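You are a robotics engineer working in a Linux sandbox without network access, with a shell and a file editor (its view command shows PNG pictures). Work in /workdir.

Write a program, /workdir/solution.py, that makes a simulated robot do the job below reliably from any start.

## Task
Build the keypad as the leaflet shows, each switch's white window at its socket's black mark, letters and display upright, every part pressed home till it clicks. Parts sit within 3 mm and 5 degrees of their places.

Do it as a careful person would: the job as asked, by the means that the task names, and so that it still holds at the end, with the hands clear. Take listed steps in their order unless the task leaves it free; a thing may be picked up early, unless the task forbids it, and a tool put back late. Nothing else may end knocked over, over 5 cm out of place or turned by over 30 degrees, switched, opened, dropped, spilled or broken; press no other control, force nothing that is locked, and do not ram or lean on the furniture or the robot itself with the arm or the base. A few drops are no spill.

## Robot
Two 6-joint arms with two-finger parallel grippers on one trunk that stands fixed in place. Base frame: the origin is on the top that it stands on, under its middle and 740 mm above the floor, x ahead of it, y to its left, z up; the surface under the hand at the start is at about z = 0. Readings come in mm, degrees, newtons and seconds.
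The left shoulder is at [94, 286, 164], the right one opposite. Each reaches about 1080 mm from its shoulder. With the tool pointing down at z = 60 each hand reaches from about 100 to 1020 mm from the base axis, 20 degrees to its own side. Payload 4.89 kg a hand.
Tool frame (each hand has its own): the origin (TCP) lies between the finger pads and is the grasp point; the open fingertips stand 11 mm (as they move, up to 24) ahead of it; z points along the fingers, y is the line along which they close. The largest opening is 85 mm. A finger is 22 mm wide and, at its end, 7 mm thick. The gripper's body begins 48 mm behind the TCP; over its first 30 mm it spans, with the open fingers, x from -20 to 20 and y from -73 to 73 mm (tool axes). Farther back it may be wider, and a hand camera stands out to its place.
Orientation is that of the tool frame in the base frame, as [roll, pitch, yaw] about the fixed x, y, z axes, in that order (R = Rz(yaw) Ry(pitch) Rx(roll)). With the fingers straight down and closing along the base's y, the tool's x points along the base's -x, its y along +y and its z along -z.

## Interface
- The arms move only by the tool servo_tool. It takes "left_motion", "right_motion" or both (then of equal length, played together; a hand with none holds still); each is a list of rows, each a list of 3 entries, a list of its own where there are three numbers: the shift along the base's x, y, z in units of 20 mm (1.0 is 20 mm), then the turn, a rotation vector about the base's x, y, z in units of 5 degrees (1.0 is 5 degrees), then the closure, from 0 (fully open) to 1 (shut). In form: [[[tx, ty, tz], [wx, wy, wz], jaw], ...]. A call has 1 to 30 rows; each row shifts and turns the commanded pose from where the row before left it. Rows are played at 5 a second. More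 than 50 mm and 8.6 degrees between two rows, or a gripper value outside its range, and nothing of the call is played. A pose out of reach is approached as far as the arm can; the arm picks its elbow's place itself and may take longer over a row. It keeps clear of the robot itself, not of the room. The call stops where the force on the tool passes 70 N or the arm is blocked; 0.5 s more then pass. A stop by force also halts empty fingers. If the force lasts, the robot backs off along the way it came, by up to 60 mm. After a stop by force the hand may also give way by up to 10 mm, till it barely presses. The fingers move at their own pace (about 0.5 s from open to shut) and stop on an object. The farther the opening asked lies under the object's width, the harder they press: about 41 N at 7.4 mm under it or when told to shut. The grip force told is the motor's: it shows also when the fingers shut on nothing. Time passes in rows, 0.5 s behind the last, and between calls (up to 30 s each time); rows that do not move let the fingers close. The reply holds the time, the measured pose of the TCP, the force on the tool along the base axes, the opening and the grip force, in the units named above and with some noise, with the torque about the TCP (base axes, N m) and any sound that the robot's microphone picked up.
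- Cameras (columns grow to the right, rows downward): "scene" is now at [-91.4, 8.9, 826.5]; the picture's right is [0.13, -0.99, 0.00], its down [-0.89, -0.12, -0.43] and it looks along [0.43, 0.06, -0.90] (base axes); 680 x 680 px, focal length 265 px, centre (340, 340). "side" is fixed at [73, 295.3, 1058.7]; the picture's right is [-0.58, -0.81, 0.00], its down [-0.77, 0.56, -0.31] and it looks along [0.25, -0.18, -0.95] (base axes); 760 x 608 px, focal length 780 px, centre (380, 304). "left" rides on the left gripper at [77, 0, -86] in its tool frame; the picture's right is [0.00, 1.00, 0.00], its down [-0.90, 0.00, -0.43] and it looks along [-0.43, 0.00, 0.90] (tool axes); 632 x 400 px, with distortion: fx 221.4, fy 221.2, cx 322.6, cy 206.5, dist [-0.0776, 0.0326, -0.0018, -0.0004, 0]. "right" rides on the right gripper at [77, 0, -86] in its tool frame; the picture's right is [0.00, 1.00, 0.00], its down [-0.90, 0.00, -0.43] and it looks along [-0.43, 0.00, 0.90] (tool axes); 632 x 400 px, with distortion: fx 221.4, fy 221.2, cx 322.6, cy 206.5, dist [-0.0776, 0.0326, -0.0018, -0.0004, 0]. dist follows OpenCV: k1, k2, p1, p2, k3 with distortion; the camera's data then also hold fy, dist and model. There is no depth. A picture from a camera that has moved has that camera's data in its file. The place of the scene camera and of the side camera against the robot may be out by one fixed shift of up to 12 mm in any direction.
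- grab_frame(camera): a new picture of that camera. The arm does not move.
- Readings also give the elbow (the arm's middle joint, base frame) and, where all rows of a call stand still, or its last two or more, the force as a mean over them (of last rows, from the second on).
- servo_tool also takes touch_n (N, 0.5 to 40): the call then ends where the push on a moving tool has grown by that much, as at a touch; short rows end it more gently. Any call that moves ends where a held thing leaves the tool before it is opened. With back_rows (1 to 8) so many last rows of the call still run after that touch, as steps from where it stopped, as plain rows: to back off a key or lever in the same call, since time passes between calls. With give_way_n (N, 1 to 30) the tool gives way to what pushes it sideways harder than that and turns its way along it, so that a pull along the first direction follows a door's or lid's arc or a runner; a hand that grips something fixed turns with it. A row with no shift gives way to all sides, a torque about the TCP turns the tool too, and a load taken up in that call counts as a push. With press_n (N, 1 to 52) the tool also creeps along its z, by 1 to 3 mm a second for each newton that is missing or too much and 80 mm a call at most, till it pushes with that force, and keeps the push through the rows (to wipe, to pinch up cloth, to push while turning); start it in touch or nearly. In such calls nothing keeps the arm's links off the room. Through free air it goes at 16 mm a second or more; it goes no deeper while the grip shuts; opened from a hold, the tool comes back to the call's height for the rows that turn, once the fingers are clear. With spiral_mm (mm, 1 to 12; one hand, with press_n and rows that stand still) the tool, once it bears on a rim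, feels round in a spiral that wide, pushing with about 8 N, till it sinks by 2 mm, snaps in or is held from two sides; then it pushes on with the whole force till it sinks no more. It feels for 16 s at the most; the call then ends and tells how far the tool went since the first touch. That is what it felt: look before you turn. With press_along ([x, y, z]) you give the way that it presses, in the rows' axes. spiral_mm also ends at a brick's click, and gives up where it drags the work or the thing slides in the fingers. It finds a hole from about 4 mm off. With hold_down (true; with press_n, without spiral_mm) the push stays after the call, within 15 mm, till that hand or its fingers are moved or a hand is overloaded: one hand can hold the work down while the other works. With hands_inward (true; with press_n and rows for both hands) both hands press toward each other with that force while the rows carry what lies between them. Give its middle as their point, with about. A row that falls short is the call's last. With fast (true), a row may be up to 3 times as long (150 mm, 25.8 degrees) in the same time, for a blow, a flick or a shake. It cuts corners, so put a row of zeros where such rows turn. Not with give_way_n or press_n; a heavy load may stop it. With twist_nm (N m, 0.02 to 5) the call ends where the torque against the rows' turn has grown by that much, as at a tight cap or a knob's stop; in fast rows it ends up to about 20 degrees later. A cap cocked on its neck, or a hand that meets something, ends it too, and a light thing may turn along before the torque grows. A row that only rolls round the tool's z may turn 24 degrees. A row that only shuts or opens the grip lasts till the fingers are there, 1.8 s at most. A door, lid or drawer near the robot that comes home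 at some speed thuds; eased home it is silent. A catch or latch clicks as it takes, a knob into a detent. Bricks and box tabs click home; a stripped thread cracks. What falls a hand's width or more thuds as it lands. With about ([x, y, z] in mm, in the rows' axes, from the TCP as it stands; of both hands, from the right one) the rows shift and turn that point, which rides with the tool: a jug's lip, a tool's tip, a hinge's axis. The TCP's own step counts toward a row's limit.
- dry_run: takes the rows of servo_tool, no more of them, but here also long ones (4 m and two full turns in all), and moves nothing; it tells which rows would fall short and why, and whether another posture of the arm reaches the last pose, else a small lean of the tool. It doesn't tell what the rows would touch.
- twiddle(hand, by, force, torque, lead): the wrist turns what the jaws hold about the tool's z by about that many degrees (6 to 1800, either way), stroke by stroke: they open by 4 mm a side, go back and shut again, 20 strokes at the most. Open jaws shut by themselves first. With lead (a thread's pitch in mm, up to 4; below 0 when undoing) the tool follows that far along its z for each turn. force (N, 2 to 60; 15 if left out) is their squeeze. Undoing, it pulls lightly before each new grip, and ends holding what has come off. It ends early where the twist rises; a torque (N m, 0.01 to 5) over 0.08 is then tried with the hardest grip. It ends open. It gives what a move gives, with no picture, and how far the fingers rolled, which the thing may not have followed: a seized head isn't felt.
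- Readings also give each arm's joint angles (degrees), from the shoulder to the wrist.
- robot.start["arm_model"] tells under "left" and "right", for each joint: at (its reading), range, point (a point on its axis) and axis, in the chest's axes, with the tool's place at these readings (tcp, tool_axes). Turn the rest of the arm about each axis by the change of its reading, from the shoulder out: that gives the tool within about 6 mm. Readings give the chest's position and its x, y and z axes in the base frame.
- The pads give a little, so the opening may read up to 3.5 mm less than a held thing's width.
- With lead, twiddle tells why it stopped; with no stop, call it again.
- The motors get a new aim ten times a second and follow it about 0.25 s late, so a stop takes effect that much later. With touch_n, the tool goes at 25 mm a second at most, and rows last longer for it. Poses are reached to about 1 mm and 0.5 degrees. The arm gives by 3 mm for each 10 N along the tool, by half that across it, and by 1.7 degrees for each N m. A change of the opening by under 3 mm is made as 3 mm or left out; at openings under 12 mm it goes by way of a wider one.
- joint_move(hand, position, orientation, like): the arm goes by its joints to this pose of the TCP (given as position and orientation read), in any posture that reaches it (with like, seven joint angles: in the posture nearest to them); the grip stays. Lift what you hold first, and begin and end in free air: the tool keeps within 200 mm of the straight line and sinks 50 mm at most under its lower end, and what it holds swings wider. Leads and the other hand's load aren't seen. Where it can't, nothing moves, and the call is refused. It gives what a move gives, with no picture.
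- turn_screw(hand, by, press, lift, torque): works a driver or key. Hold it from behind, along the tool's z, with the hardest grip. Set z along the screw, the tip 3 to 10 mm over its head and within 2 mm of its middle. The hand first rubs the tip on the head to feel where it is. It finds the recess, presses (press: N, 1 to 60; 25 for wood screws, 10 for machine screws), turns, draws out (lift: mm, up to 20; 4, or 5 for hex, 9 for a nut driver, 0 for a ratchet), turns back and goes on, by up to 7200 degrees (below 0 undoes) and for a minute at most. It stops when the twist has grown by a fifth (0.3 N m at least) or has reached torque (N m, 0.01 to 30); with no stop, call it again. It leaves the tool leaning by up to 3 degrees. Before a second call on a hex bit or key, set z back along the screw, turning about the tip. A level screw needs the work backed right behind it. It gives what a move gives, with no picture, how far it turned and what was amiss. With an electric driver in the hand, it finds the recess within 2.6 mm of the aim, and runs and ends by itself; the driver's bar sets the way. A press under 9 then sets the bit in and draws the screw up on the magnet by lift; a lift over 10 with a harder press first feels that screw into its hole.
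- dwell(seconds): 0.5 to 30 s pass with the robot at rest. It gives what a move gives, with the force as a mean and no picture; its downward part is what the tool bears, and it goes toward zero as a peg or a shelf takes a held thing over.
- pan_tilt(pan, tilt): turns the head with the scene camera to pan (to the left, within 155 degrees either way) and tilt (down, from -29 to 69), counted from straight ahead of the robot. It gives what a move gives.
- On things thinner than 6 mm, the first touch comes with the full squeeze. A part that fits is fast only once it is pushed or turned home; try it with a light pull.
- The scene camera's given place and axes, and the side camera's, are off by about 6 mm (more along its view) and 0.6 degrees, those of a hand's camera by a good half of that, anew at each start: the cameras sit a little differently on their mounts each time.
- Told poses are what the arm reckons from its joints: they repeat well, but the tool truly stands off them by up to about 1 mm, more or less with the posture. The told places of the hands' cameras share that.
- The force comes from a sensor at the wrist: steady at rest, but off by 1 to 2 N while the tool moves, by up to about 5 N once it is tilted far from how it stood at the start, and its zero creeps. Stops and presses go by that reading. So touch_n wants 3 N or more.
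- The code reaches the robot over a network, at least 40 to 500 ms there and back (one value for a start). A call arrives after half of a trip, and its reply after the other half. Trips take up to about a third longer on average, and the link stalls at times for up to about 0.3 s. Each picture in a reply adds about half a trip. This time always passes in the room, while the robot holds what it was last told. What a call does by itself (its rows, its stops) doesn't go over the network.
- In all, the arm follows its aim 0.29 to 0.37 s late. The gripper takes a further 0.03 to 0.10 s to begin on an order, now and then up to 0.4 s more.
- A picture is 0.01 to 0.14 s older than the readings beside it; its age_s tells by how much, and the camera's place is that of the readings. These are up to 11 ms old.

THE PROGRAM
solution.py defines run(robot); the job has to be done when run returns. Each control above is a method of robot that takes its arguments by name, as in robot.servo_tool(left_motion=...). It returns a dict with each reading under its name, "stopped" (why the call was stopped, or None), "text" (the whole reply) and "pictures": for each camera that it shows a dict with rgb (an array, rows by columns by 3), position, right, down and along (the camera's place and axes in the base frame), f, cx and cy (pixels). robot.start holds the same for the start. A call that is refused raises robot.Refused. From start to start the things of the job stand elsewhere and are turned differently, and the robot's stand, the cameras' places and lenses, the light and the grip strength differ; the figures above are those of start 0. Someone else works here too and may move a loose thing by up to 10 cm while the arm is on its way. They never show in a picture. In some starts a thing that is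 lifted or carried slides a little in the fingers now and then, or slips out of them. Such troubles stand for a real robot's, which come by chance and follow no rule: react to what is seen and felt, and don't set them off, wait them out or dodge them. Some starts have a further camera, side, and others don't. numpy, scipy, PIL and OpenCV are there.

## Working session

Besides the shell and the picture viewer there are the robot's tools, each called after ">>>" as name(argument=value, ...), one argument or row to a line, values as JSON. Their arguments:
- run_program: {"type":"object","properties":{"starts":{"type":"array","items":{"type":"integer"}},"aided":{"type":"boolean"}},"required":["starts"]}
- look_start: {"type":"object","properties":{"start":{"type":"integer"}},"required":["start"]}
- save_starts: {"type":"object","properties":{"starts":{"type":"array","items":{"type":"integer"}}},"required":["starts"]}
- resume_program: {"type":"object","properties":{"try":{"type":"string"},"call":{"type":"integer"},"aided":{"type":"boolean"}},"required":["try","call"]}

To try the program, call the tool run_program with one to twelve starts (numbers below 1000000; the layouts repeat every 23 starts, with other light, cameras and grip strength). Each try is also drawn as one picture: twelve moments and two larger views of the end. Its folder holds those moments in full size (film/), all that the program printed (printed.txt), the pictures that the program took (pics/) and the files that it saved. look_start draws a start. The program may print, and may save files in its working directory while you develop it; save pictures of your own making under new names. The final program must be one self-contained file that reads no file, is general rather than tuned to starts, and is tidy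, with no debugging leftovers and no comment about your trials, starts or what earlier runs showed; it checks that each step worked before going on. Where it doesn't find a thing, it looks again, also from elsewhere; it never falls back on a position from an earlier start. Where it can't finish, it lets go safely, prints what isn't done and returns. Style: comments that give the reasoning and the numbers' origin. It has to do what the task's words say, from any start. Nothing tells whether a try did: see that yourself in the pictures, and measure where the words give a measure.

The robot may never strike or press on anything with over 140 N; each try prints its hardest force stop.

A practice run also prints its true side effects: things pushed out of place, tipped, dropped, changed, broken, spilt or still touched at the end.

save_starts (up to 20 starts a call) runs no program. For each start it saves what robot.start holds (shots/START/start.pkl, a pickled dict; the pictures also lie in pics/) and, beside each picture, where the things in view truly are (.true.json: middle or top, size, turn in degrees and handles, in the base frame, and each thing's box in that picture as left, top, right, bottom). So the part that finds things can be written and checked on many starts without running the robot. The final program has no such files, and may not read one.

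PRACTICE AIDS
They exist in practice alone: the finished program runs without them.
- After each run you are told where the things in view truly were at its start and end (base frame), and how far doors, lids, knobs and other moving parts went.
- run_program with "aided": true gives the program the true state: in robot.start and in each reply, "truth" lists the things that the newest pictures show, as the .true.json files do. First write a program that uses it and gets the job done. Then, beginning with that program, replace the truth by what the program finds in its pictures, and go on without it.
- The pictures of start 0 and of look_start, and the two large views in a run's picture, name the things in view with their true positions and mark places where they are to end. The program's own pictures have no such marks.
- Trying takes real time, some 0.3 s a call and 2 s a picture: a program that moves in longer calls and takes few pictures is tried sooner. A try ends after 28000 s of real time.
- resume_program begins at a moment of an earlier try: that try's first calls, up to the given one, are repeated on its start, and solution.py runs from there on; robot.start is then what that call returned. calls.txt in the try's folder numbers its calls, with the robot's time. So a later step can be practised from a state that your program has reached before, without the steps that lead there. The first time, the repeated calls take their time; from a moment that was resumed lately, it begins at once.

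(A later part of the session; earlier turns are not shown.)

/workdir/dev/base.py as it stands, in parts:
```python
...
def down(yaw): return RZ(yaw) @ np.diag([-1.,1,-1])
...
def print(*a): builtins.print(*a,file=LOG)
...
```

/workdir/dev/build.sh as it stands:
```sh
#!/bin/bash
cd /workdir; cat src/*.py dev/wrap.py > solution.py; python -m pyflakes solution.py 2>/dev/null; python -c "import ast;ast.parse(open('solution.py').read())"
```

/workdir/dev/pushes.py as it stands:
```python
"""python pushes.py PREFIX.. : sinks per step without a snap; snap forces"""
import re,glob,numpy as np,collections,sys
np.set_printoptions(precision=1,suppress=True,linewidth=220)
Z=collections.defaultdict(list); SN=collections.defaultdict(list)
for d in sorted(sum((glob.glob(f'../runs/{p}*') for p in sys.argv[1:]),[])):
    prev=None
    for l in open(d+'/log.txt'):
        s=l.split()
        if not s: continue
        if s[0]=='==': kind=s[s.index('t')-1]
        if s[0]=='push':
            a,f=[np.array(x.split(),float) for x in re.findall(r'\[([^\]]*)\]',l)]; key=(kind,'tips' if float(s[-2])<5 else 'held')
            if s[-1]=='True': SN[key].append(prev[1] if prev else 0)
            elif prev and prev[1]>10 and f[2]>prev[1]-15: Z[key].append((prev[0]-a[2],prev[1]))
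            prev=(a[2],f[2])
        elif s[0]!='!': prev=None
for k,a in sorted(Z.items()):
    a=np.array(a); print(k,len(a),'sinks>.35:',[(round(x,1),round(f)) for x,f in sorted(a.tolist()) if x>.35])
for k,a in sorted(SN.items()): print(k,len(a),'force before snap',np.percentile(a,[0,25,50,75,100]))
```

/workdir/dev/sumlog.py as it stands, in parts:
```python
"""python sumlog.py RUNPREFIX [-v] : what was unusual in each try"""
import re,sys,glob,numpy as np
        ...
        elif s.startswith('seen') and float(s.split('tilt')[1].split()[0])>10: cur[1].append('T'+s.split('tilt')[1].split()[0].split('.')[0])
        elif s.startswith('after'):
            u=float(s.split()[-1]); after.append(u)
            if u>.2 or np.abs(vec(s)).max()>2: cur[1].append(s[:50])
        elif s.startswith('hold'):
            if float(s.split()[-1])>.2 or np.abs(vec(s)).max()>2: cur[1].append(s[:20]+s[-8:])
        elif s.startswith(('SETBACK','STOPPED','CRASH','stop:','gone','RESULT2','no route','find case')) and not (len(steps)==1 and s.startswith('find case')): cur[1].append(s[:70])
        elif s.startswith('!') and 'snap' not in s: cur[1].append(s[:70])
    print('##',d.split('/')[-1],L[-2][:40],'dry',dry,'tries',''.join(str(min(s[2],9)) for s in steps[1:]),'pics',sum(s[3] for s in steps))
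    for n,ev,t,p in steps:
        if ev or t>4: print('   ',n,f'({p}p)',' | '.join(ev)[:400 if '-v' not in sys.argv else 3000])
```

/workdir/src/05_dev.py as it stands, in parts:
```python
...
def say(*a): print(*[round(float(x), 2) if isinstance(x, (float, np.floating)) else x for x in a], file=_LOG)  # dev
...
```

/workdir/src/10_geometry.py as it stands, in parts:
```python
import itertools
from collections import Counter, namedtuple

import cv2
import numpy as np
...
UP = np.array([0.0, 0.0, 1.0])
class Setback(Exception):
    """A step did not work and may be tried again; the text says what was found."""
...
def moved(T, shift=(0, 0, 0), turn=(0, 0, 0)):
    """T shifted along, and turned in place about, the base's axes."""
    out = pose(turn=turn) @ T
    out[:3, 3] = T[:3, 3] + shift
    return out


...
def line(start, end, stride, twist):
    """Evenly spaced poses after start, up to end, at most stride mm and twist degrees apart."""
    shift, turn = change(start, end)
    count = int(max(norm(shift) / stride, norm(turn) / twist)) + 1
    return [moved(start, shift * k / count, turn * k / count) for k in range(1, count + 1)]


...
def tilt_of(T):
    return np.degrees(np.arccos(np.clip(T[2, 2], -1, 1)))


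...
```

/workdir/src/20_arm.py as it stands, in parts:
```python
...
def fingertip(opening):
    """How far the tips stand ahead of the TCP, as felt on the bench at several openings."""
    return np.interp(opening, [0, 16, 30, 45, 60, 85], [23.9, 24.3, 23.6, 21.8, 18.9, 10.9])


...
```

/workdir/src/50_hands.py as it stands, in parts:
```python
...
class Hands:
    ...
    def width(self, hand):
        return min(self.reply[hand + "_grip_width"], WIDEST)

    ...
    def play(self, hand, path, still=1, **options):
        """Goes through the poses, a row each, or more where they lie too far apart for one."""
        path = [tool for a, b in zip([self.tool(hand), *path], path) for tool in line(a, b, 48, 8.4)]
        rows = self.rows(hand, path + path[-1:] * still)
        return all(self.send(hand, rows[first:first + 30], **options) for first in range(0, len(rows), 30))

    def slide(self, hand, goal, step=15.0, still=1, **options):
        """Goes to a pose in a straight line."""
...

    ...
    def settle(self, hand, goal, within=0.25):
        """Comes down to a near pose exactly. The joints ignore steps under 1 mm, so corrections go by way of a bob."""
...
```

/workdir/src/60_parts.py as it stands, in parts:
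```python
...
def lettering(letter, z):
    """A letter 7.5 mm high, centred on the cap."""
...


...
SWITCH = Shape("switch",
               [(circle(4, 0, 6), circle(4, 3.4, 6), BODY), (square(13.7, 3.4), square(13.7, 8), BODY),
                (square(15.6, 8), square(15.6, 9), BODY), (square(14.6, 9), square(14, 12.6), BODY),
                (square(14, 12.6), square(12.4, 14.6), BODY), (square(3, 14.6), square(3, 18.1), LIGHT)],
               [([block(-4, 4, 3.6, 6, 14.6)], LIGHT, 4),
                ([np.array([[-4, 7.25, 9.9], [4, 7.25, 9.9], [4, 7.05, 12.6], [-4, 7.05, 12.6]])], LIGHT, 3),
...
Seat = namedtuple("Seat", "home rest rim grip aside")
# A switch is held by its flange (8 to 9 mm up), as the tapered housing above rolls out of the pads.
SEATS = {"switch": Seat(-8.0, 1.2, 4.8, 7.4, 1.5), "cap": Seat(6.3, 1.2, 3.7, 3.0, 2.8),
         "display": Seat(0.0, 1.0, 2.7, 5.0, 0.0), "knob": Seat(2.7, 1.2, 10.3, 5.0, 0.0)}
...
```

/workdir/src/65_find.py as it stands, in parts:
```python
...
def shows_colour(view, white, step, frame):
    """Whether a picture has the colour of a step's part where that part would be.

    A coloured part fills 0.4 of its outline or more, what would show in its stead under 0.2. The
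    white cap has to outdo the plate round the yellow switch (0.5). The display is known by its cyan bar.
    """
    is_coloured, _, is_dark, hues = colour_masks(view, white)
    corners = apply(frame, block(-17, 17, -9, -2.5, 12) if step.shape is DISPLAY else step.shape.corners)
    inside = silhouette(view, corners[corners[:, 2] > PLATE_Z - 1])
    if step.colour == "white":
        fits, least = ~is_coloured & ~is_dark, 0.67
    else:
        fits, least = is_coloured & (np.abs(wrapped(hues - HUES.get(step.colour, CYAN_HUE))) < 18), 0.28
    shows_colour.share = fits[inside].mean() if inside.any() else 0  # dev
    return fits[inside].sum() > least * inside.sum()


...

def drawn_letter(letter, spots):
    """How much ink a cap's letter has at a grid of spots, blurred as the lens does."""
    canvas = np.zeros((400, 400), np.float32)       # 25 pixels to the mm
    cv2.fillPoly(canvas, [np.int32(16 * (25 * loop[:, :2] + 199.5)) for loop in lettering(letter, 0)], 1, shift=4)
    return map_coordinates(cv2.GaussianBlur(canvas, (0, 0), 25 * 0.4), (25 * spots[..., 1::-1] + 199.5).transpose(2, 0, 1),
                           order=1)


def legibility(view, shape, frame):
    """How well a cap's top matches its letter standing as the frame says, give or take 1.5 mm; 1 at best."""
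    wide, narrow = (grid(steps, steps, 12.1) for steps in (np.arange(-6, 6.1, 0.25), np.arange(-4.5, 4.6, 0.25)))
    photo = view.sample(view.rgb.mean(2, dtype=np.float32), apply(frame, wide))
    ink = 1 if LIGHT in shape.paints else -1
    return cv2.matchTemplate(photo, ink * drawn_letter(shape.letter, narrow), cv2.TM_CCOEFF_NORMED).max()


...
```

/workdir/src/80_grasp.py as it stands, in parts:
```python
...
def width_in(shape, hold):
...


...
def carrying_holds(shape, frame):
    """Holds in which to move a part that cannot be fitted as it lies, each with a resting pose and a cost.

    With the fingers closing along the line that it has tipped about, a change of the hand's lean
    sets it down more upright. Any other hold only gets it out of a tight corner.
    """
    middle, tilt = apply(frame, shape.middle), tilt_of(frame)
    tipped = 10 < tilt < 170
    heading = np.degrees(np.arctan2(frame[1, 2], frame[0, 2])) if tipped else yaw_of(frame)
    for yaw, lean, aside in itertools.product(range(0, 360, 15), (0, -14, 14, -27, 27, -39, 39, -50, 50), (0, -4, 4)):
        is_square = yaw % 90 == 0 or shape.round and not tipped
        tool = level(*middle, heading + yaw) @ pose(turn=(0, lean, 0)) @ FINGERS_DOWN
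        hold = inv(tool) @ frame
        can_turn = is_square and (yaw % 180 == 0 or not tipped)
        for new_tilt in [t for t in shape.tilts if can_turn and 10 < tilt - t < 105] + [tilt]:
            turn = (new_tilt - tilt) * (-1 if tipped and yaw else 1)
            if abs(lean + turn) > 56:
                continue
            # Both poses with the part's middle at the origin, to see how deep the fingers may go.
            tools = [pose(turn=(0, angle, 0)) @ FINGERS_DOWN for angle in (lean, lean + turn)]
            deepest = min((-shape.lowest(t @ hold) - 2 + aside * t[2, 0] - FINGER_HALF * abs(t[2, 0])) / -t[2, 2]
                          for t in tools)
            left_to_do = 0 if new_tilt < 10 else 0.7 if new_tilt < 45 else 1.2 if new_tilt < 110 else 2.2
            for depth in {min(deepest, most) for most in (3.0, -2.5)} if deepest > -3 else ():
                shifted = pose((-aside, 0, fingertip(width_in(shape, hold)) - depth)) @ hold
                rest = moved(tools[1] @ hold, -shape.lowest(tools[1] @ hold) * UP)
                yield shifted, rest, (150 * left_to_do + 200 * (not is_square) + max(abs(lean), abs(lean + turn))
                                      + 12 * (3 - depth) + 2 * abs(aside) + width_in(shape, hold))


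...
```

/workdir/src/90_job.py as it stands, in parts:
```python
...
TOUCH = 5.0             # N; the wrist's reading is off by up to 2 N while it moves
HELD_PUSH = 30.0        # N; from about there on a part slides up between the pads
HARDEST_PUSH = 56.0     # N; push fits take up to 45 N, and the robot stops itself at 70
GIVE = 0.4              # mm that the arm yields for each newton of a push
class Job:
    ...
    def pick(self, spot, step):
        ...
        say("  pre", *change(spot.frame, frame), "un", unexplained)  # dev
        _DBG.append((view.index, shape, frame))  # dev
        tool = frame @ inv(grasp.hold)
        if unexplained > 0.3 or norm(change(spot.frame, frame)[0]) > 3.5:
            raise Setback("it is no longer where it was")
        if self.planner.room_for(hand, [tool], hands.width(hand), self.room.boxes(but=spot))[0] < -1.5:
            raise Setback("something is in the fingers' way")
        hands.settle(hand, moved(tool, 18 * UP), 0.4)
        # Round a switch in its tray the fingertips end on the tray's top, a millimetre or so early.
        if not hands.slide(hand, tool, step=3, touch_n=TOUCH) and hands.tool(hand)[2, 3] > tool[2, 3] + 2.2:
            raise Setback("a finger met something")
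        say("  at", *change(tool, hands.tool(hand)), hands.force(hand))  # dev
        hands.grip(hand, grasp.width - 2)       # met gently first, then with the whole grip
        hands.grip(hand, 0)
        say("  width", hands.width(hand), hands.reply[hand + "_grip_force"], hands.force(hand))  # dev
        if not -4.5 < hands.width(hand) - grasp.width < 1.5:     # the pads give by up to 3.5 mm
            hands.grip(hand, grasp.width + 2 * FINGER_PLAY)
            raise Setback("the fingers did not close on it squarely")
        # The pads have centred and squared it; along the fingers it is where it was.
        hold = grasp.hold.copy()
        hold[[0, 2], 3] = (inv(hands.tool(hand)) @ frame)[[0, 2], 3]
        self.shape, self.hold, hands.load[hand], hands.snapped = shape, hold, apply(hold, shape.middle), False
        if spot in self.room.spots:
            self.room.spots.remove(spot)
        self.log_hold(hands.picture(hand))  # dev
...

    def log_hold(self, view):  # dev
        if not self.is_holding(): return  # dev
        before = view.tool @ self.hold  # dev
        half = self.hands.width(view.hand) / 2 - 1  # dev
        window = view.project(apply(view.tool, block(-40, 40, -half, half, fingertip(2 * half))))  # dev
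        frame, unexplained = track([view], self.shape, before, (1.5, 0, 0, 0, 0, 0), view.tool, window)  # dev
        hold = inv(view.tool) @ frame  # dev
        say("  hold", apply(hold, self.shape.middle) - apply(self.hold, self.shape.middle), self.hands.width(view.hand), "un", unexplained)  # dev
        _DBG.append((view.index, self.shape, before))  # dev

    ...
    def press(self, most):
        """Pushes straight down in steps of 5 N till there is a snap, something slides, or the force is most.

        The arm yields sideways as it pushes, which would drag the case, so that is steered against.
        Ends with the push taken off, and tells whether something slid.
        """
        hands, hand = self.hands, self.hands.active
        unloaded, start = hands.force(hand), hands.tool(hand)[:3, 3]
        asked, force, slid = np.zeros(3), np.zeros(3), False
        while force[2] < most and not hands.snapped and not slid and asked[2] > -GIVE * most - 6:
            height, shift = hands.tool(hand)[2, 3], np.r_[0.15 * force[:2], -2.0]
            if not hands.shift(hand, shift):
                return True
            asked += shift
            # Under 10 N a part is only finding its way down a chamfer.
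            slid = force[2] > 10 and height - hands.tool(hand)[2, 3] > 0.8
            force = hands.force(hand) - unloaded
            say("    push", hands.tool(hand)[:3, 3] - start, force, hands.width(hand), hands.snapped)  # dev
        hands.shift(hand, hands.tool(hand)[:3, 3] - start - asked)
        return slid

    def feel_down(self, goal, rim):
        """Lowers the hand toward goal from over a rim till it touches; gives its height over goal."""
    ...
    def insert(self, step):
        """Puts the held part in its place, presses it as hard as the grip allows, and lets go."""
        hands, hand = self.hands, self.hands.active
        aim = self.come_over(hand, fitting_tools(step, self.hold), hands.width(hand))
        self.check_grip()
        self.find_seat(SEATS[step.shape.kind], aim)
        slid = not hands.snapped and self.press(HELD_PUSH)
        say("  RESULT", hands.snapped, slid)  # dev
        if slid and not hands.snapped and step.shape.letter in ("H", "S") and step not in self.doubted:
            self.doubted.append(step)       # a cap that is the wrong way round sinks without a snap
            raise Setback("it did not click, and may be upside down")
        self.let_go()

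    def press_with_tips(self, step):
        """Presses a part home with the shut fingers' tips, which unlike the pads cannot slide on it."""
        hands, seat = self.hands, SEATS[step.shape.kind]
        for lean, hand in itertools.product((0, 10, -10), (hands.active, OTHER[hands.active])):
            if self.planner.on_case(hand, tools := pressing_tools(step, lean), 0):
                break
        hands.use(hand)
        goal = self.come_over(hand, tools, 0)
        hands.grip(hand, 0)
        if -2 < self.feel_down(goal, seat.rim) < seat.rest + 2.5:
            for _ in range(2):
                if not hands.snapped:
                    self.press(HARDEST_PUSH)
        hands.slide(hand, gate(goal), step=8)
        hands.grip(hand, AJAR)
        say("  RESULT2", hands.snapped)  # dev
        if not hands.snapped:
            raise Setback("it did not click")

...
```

```bash
cd /workdir/dev; python pushes.py 021; grep -h -B9 "RESULT False" ../runs/021_start100/log.txt ../runs/021_start80/log.txt | grep -v "pic\|hold" | cut -c1-100 | head -70
```

```text
('cap', 'held') 75 sinks>.35: [(0.5, 13), (0.8, 23)]
('cap', 'tips') 13 sinks>.35: []
('display', 'held') 25 sinks>.35: []
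('display', 'tips') 13 sinks>.35: []
('knob', 'held') 38 sinks>.35: [(0.5, 19), (0.7, 18), (1.0, 19), (1.1, 20), (1.3, 21), (1.5, 21), (1.5, 21), (1.7, 20), (1.7, 20), (1.9, 21), (1.9, 21), (2.2, 21)]
('knob', 'tips') 21 sinks>.35: []
('switch', 'held') 116 sinks>.35: [(0.4, 15), (0.6, 19), (0.7, 12), (0.8, 24)]
('switch', 'tips') 47 sinks>.35: []
('cap', 'held') 88 force before snap [ 5.  11.8 17.1 19.7 25.7]
('display', 'held') 8 force before snap [14.6 19.8 23.4 26.7 27.6]
('display', 'tips') 3 force before snap [29.9 31.1 32.2 32.5 32.8]
('knob', 'held') 12 force before snap [ 8.8 12.8 15.9 17.8 20.8]
('knob', 'tips') 10 force before snap [19.3 22.  22.5 23.6 27. ]
('switch', 'held') 71 force before snap [ 8.7 11.6 15.9 20.7 27. ]
('switch', 'tips') 8 force before snap [10.8 14.2 16.8 18.7 23.1]
  rim 4.61
  touch [-0.  -0.5  0.9] [ 0.4 -0.1  0. ] [-0.3 -0.2  0.4]
  tried [0. 0.] [-0.5  0.1] h 0.91
    push [ 0.   0.1 -0.1] [-1.2 -1.9  4.5] 14.4 False
    push [ 0.  -0.1 -0.2] [-2.5  1.8 11. ] 14.4 False
    push [-0.1  0.  -0.2] [-1.   0.1 15.4] 14.4 False
    push [ 0.   0.  -0.2] [-2.1  1.2 21. ] 14.4 False
    push [ 0.   0.1 -0.2] [-3.5  2.5 27. ] 14.4 False
    push [ 0.   0.1 -0.2] [-1.5  3.8 32.6] 14.4 False
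  RESULT False False
--
  touch [-0.6 -0.4  3. ] [-0.2 -0.3 -0. ] [-0.3 -0.5  0.8]
  tried [0. 0.] [ 0.3 -0.6] h 2.98
    push [ 0.2  0.  -0.1] [-1.2 -1.8  4.5] 15.7 False
    push [ 0.3 -0.1 -0.1] [-2.   2.  10.4] 15.7 False
    push [ 0.3 -0.1 -0.1] [-3.4  0.  15.4] 15.7 False
    push [ 0.4 -0.2 -0.5] [-1.3  0.7 19.3] 15.7 False
    push [ 0.4 -0.2 -0.5] [-2.1  1.3 22.7] 15.7 False
    push [ 0.3 -0.2 -0.5] [-3.3  2.9 28.6] 15.7 False
    push [ 0.3 -0.2 -0.5] [-1.6  3.8 33. ] 15.7 False
  RESULT False False
--
  touch [ 0.3 -0.3  1.1] [ 0.2 -0.2 -0.2] [-0.9  0.3  1.4]
  tried [0. 0.] [0.3 0.2] h 1.15
    push [ 0.1 -0.1 -0.2] [-0.5  0.4  3.8] 14.4 False
    push [ 0.2 -0.2 -0.4] [-1.9  2.1  9.1] 14.4 False
    push [-0.1  0.  -1. ] [-3.4  0.8 13.1] 14.4 False
    push [-0.1  0.  -1. ] [-1.5  2.1 16.1] 14.4 False
    push [ 0.  0. -1.] [-2.7  3.3 21.4] 14.4 False
    push [ 0.  0. -1.] [-2.4 -2.4 23.1] 14.4 False
    push [-0.1  0.  -1. ] [ 1.3  3.3 33.3] 14.4 False
  RESULT False False
--
  touch [-0.1 -0.3  0.8] [-0.1 -0.  -0.2] [-0.6 -0.4  1.3]
  tried [0. 0.] [ 0.3 -0.2] h 0.78
    push [ 0.   0.  -0.1] [-0.9  1.   4.2] 15.4 False
    push [ 0.  -0.2 -0.5] [-1.9  1.9  8.6] 15.4 False
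    push [ 0.   0.  -0.5] [-2.4  0.1 11.5] 15.4 False
    push [ 0.2  0.3 -0.6] [-3.3  1.1 16.8] 15.4 False
    push [ 0.2  0.2 -0.6] [-1.4  1.6 21.4] 15.4 False
    push [ 0.3  0.2 -0.6] [-2.9  2.8 26.6] 15.4 False
    push [ 0.2  0.2 -0.6] [-2.2  6.1 32.4] 15.4 False
  RESULT False False
--
  touch [0.5 0.1 1.1] [0.2 0.  0.2] [-0.1  0.   0.9]
  tried [0. 0.] [ 0.  -0.5] h 1.13
    push [ 0.1  0.1 -0.1] [-0.6 -0.4  4. ] 19.8 False
    push [-0.1  0.3 -0.2] [ 0.3 -0.9  9.2] 19.8 False
    push [ 0.1  0.1 -0.2] [-2.3 -0.2 14.3] 19.8 False
    push [ 0.   0.3 -0.3] [-1.8 -3.2 19.2] 19.8 False
    push [ 0.   0.2 -0.3] [-2.2 -2.  23.6] 19.8 False
    push [ 0.1  0.4 -0.3] [-4.4 -2.4 28.7] 19.8 False
    push [ 0.   0.2 -0.4] [-2.7 -0.8 33. ] 19.8 False
  RESULT False False
--
  touch [-0.1 -0.1  1. ] [-0.3  0.   0. ] [-0.1  0.   0.1]
  tried [0. 0.] [0.1 0.1] h 1.0
    push [ 0.2  0.3 -0.2] [-0.5 -0.3  4.4] 15.4 False
    push [ 0.1  0.2 -0.2] [1.1 0.9 8.7] 15.4 False
    push [ 0.3  0.3 -0.3] [-2.2 -3.  14.3] 15.4 False
    push [ 0.2  0.2 -0.3] [-0.9 -1.6 19.8] 15.4 False
    push [ 0.3  0.3 -0.3] [-1.5 -4.  25.2] 15.4 False
    push [ 0.3  0.2 -0.3] [-2.   0.4 27.7] 15.4 False
    push [ 0.3  0.2 -0.3] [-2.8 -3.3 33.9] 15.4 False
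  RESULT False False
--
   case 1.18 -0.42 0.3 -0.22 share 1.0
  touch [0.1 0.3 1. ] [0.2 0.  0.2] [-0.4 -0.4  1.2]
  tried [0. 0.] [-0.1 -0.3] h 1.03
    push [ 0.   0.1 -0.2] [-1.1 -0.5  4.7] 19.8 False
```

```bash
cd /workdir; python - <<'E'
def sub(p,a,b,n=1):
    s=open(p).read(); assert s.count(a)>=1,(p,a); open(p,'w').write(s.replace(a,b) if n==0 else s.replace(a,b,n))
sub('src/10_geometry.py','from collections import Counter, namedtuple\n','from collections import Counter, namedtuple\nfrom functools import cache\n')
s=open('src/65_find.py').read(); a=s.index('def drawn_letter'); b=s.index('def legibility')
open('src/65_find.py','w').write(s[:a]+'''@cache
def inked(letter):
    """A cap's letter, blurred as by the lens, at 25 pixels to the mm."""
    canvas = np.zeros((400, 400), np.float32)
    cv2.fillPoly(canvas, [np.int32(16 * (25 * loop[:, :2] + 199.5)) for loop in lettering(letter, 0)], 1, shift=4)
    return cv2.GaussianBlur(canvas, (0, 0), 25 * 0.4)


def ink_at(letter, spots):
    return map_coordinates(inked(letter), [25 * spots[..., 1] + 199.5, 25 * spots[..., 0] + 199.5], order=1)


'''+s[b:].replace('drawn_letter(','ink_at('))
sub('src/60_parts.py','''# A switch is held by its flange (8 to 9 mm up), as the tapered housing above rolls out of the pads.
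SEATS = {"switch": Seat(-8.0, 1.2, 4.8, 7.4, 1.5)''','''# The pads end 2 mm short of the fingertips. With those under 7.3 mm up a switch, the pads' ends jam
# on its flange; over 10 mm up, they are on its chamfer and squeeze it out.
SEATS = {"switch": Seat(-8.0, 1.2, 4.8, 8.7, 1.5)''')
sub('src/80_grasp.py','''            for depth in {min(deepest, most) for most in (3.0, -2.5)} if deepest > -3 else ():''','''            # The tips go well past a switch's flange, which is about its middle, or end level with it.
            for depth in {min(deepest, most) for most in (4.5, 0.4)} if deepest > -3 else ():''')
sub('src/80_grasp.py','''(150 * left_to_do + 200 * (not is_square) + max(abs(lean), abs(lean + turn))
                                      + 12 * (3 - depth) + 2 * abs(aside) + width_in(shape, hold))''','''(150 * left_to_do + 200 * (new_tilt == tilt) + 200 * (not is_square)
                                      + max(abs(lean), abs(lean + turn)) - 12 * depth + 2 * abs(aside)
                                      + width_in(shape, hold))''')
sub('src/90_job.py','''        # Round a switch in its tray the fingertips end on the tray's top, a millimetre or so early.
        if not hands.slide(hand, tool, step=3, touch_n=TOUCH) and hands.tool(hand)[2, 3] > tool[2, 3] + 2.2:
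            raise Setback("a finger met something")
''','''        if shape is SWITCH and grasp.rest is None and tilt_of(frame) < 8:
            error = self.feel_floor(tool) * UP
            frame, tool = moved(frame, error), moved(tool, error)
            hands.settle(hand, tool, 0.2)
        else:
            self.lower_to(tool)
''')
sub('src/90_job.py','''        if not -4.5 < hands.width(hand) - grasp.width < 1.5:     # the pads give by up to 3.5 mm
''','''        # The pads give by up to 3.5 mm. A part taken across its corners may turn square, and is only set down.
        if not (grasp.width - 4.5 if grasp.rest is None else 11) < hands.width(hand) < grasp.width + 1.5:
''')
sub('src/90_job.py','''    def log_hold(self, view):  # dev''','''    def lower_to(self, tool, beyond=0.0):
        """Lowers the open fingers round a part, and slowly on by beyond mm till they touch something."""
        hands, hand = self.hands, self.hands.active
        path = line(hands.tool(hand), tool, 3, 6) + line(tool, moved(tool, -beyond * UP), 1.2, 6)
        if not hands.play(hand, path, touch_n=TOUCH) and hands.tool(hand)[2, 3] > tool[2, 3] + 2.2:
            raise Setback("a finger met something")

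    def feel_floor(self, tool):
        """How much higher a standing switch is than the arm reckons, from a touch on what is beside it.

        That is level with its foot, or with its flange if it hangs in a tray.
        """
        hands, hand, seat = self.hands, self.hands.active, SEATS["switch"]
        self.lower_to(tool, seat.grip + 3)
        tips = hands.tool(hand)[2, 3] - fingertip(hands.width(hand))
        over_foot = tips - (tool[2, 3] - fingertip(2 * SWITCH.half[1]) - seat.grip)
        say("  floor", over_foot)  # dev
        error = min(over_foot, over_foot + seat.home, key=abs)
        return error if abs(error) < 1.8 else 0.0

    def log_hold(self, view):  # dev''')
sub('src/90_job.py','height - hands.tool(hand)[2, 3] > 0.8','height - hands.tool(hand)[2, 3] > 0.65')
sub('src/90_job.py','step.shape.letter in ("H", "S") and step not in self.doubted','step.shape.letter and step not in self.doubted')
sub('src/90_job.py','''        if -2 < self.feel_down(goal, seat.rim) < seat.rest + 2.5:
            for _ in range(2):
                if not hands.snapped:
                    self.press(HARDEST_PUSH)
''','''        if -2 < self.feel_down(goal, seat.rim) < seat.rest + 2.5 and self.press(HARDEST_PUSH):
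            self.press(HARDEST_PUSH)        # the first push may only have taken it off a ledge
''')
sub('src/90_job.py','HARDEST_PUSH = 56.0 ','HARDEST_PUSH = 52.0 ')
E
grep -n "hands.shift(hand, hands.tool(hand)\[:3, 3\] - start - asked)" -B22 src/90_job.py | head -40
```

```text
247-                return self.room.case @ tool
248-            self.scout.find_case(hand)
249-        raise Setback("the case cannot be made out")
250-
251-    def press(self, most):
252-        """Pushes straight down in steps of 5 N till there is a snap, something slides, or the force is most.
253-
254-        The arm yields sideways as it pushes, which would drag the case, so that is steered against.
255-        Ends with the push taken off, and tells whether something slid.
256-        """
257-        hands, hand = self.hands, self.hands.active
258-        unloaded, start = hands.force(hand), hands.tool(hand)[:3, 3]
259-        asked, force, slid = np.zeros(3), np.zeros(3), False
260-        while force[2] < most and not hands.snapped and not slid and asked[2] > -GIVE * most - 6:
261-            height, shift = hands.tool(hand)[2, 3], np.r_[0.15 * force[:2], -2.0]
262-            if not hands.shift(hand, shift):
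263-                return True
264-            asked += shift
265-            # Under 10 N a part is only finding its way down a chamfer.
266-            slid = force[2] > 10 and height - hands.tool(hand)[2, 3] > 0.65
267-            force = hands.force(hand) - unloaded
268-            say("    push", hands.tool(hand)[:3, 3] - start, force, hands.width(hand), hands.snapped)  # dev
269:        hands.shift(hand, hands.tool(hand)[:3, 3] - start - asked)
```

```bash
cd /workdir/dev; python - <<'E'
s=open('sumlog.py').read()
a=s.index("        elif s.startswith('after'):"); b=s.index("        elif s.startswith(('SETBACK'")
s=s[:a]+'''        elif s.startswith('after'):
            if float(s.split()[-1])<.4 or ('white' in cur[0] and float(s.split()[-1])<.8): cur[1].append(s[:50])
        elif s.startswith('width') and 'switch' in cur[0] and not 14.2<float(s.split()[1])<14.7 and not any('stage' in e for e in cur[1]): cur[1].append(s[:10])
        elif s.startswith('RESULT2'): cur[1].append('tips'+s[7:9])
        elif s.startswith('stop:'): cur[1].append(re.sub(r'stopped in row \\d+ |the force on the tool passed its |\\(the readings.*|; the commanded.*','',s)[:70])
        elif s.startswith('SETBACK'): cur[1].append('SB'+s[7:60])
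'''+s[b:]
s=s.replace("('SETBACK','STOPPED','CRASH','stop:','gone','RESULT2','no route','find case')","('STOPPED','CRASH','gone','no route','find case','AT HOME','not at home')")
s=s.replace("        elif s.startswith('!') and 'snap' not in s: cur[1].append(s[:70])\n","        elif s.startswith('!') and 'snap' not in s and 'left the tool' not in s: cur[1].append(s[:70])\n")
s=s.replace("""    for n,ev,t,p in steps:
        if ev or t>4: print('   ',n,f'({p}p)',' | '.join(ev)[:400 if '-v' not in sys.argv else 3000])""","""    plain=[n for n,ev,t,p in steps if ev==['stage>0.0']]; tips=[n for n,ev,t,p in steps if ev==['tips T']]
    print('    staged',len(plain),'tips',len(tips))
    for n,ev,t,p in steps:
        if (ev and ev not in(['stage>0.0'],['tips T'])) or t>4: print('   ',n,f'({p}p,{t}t)',' | '.join(ev)[:300 if '-v' not in sys.argv else 3000])""")
open('sumlog.py','w').write(s)
E
python sumlog.py 021 | grep -v "(3p,0t) *T\|green switch (5p" | cut -c1-230
```

```text
## 021_start70 real 1899.54 cpu 213.89 dry 2 tries 20211121000001201111121124 pics 201
    staged 0 tips 1
    yellow switch (6p,0t) stage>0.0 | stop: None ["left hand out of reach, approached as far as the arm can:
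    purple switch (8p,1t) gone white [100.8 338.1   9. ] | gone black [291.9 237.9   9. ] | width 15.2 | tips T
    teal switch (8p,1t) width 15.2 | tips T
    pink switch (6p,0t) T148 | stage>148.09
    pink switch (6p,0t) T94 | stage>32.0
    pink switch (6p,0t) T31 | stage>0.0
    blue cap (3p,0t) SB the fingers did not close on it squarely
    blue cap (10p,1t) gone blue [ 310.  -284.3    6.1]
## 021_start71 real 1912.44 cpu 179.44 dry 3 tries 30101102131211120211222 pics 189
    staged 2 tips 2
    red switch (7p,3t) stop: (left hand): the held thing left the tool | width 15.2 | tips F | SB it did not click
    red switch (4p,0t) AT HOME False | tips T
    green switch (6p,0t) T32 | stage>0.0
    blue switch (7p,1t) stop: (left hand): limit at 70 N 
    purple switch (8p,2t) width 15.7 | stop: (left hand): limit at 70 N  | stop: (left hand): limit at 70 N  | stop: (left hand): limit at 70 N  | tips T
    pink switch (7p,1t) stop: (left hand): limit at 70 N  | stop: (left hand): limit at 70 N 
## 021_start79 real 2101.02 cpu 192.34 dry 0 tries 220011111111100111111222 pics 200
    staged 1 tips 0
    red switch (7p,2t) stop: (left hand): limit at 70 N 
    green switch (6p,0t) T32 | stage>32.49
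    green switch (6p,0t) T33 | stage>0.0 | gone white [195.1 298.    9. ]
    green switch (7p,1t) ! 314 ['heard: pop']
    pink cap (5p,0t) stop: (right hand): the held thing left the tool | SB the right arm did not get there (stopped in row 21 (
    pink cap (9p,1t) stop: (right hand): limit at 234 N  | tips F | SB it did not click
    pink cap (11p,1t) find case 0.61
## 021_start80 real 1700.32 cpu 178.1 dry 36 tries 111251111111001111121 pics 177
    staged 0 tips 3
    start (29p,0t) gone orange [386.4 179.6   9. ]
    yellow switch (8p,1t) stop: (right hand): the held thing left the tool | width 15.4 | tips T
    green switch (7p,1t) width 15.4
    purple switch (7p,5t) stop: (left hand): the held thing left the tool
    white cap (7p,1t) after 0.76
    yellow cap (3p,0t) stage>0.0 | SB the fingers did not close on it squarely
    yellow cap (6p,0t) stage>0.0 | stop: None ["right hand out of reach, approached as far as the arm can
## 021_start82 real 1249.88 cpu 211.6 dry 0 tries 110000000000000000 pics 139
    staged 0 tips 0
    green switch (6p,0t) T99 | stage>99.62
    green switch (6p,0t) T98 | stage>98.38
    green switch (6p,0t) T100 | stage>100.18
    green switch (6p,0t) T100 | stage>100.78
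    green switch (6p,0t) T98 | stage>98.71
    green switch (6p,0t) T99 | stage>99.98
    green switch (6p,0t) T99 | stage>99.86
    green switch (6p,0t) T99 | stage>99.24
    green switch (6p,0t) T99 | stage>99.47
    green switch (6p,0t) T99 | stage>99.49
    green switch (6p,0t) T100 | stage>100.46
    green switch (6p,0t) T100 | stage>100.97
    green switch (6p,0t) T98 | stage>98.77
    green switch (6p,0t) T99 | stage>99.56
    green switch (6p,0t) T100 | stage>100.89
    green switch (6p,0t) T100 | stage>100.6 | STOPPED the green switch could not be fitted
## 021_start98 real 1723.08 cpu 155.9 dry 0 tries 11111222211111011121 pics 182
    staged 0 tips 1
    start (39p,0t) SB0 the left camera had too few views of the case
    yellow switch (10p,1t) gone yellow [238.6 328.7   9. ] | gone yellow [221.4 330.9   9. ]
    blue switch (7p,1t) stop: (left hand): limit at 70 N 
    purple switch (7p,1t) width 15.2 | stop: (left hand): limit at 70 N 
    orange switch (7p,2t) stop: (left hand): the held thing left the tool
    red cap (6p,0t) stage>0.0 | gone white [ 176.5 -248.6    9. ]
## 021_start99 real 1877.9 cpu 174.44 dry 6 tries 1011102213111101211121 pics 181
    staged 2 tips 1
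    start (29p,0t) gone yellow [164.  303.2   9. ]
    red switch (7p,1t) stop: (left hand): the held thing left the tool
    yellow switch (7p,1t) stop: (left hand): limit at 105 N 
    purple switch (7p,2t) stop: (left hand): limit at 70 N 
    yellow cap (3p,0t) SB it is no longer where it was
    yellow cap (8p,1t) gone yellow [ 129.6 -107.1    6.1]
## 021_start100 real 1794.63 cpu 173.5 dry 0 tries 21200200111111111111121 pics 193
    staged 1 tips 1
    red switch (8p,2t) width 15.4 | tips T
    green switch (7p,2t) stop: (left hand): limit at 70 N 
    blue switch (3p,0t) width 0.0  | SB the fingers did not close on it squarely
    blue switch (8p,0t) gone blue [241.4 214.3   9.1] | T32 | stage>0.0
    blue switch (7p,2t) stop: (left hand): the held thing left the tool | width 15.7 | tips F | SB it did not click
    blue switch (4p,0t) AT HOME False | tips T
    purple switch (7p,1t) width 15.4
    teal switch (8p,1t) gone pink [441.6 282.7   9. ] | gone white [333.9 304.1   9. ] | width 15.4 | tips T
## 021_start104 real 2298.11 cpu 261.66 dry 2 tries 1011111060000121011101111022 pics 231
    staged 5 tips 2
    start (39p,0t) SB0 the left camera had too few views of the case | no route left [ 73. 598. 157.  31.  72.  28.] [ -5. 557. 186.  15.  86
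    green switch (7p,1t) gone pink [279.3 240.9   9. ]
    purple switch (7p,1t) width 15.3
    teal switch (7p,6t) T30
    pink switch (5p,0t) stop: (left hand): the held thing left the tool | SB the left arm did not get there (stopped in row 18 (l
    pink switch (10p,0t) T100 | stage>100.15
    pink switch (6p,0t) T92 | stage>32.0
    pink switch (6p,0t) T32 | stage>0.0
    white cap (7p,1t) after 0.78
## 021_start107 real 1578.41 cpu 149.89 dry 0 tries 1111112111111111122 pics 165
    staged 0 tips 1
    red switch (7p,1t) stop: (left hand): the held thing left the tool
    pink switch (7p,1t) stop: (left hand): the held thing left the tool
## 021_start108 real 2134.96 cpu 192.01 dry 0 tries 1100210122121111211222 pics 181
    staged 1 tips 1
    start (29p,0t) no route right [ 64. 530. 158.  27.  67.  38.] [114. 296. 157.  35.  9 | no route right [ 64. 530. 158.  27.  67.  38.] [135. 188. 186.  14.  9
    green switch (6p,0t) gone black [235.6 378.8   9. ] | T32 | stage>32.07
    green switch (6p,0t) T31 | stage>0.0
    green switch (7p,2t) stop: (left hand): limit at 70 N 
    purple switch (7p,1t) stop: (left hand): limit at 70 N 
    white cap (7p,1t) after 0.74
    pink cap (7p,1t) stop: (right hand): the held thing left the tool
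## 021_start109 real 2117.99 cpu 255.8 dry 1 tries 2000012011121211111011122 pics 198
    staged 1 tips 0
    yellow switch (5p,0t) T138 | T29 | T33 | stage>33.31 | SB it is no longer where it was
    yellow switch (5p,0t) T38 | T33 | T36 | stage>36.01 | stop: (right hand): the held thing left the tool | SB the fingers did not close on it squarely
    yellow switch (4p,0t) T29 | T30 | stage>30.11 | SB the fingers did not close on it squarely
    yellow switch (7p,0t) T27 | T30 | stage>30.26
    yellow switch (7p,1t) T31
    blue switch (9p,0t) gone blue [34.6 97.   9. ] | T31 | stage>31.03
    blue switch (7p,1t) T30 | stop: (right hand): the held thing left the tool
```

```bash
cd /workdir; sed -i 's/fits, least = ~is_coloured \& ~is_dark, 0.67/fits, least = ~is_coloured \& ~is_dark, 0.62/; s/white cap has to outdo the plate round the yellow switch (0.5). The display/white cap (0.75) has to outdo the plate round the yellow switch (0.5). The display/' src/65_find.py; grep -n "0.62\|outdo" src/65_find.py; dev/build.sh; grep -h -B3 "left the tool" runs/020*/log.txt | grep "stop:\|==" | cut -c1-110
```

```text
68:    white cap (0.75) has to outdo the plate round the yellow switch (0.5). The display is known by its cyan bar.
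74:        fits, least = ~is_coloured & ~is_dark, 0.62
    stop: stopped in row 1 (left hand): the held thing left the tool; the commanded pose is now the measured o
    stop: stopped in row 4 (left hand): the held thing left the tool; the commanded pose is now the measured o
    stop: stopped in row 3 (left hand): the held thing left the tool; the commanded pose is now the measured o
    stop: stopped in row 2 (right hand): the held thing left the tool; the commanded pose is now the measured 
    stop: stopped in row 5 (left hand): the held thing left the tool; the commanded pose is now the measured o
    stop: stopped in row 3 (right hand): the held thing left the tool; the commanded pose is now the measured 
    stop: stopped in row 2 (left hand): the held thing left the tool; the commanded pose is now the measured o
```

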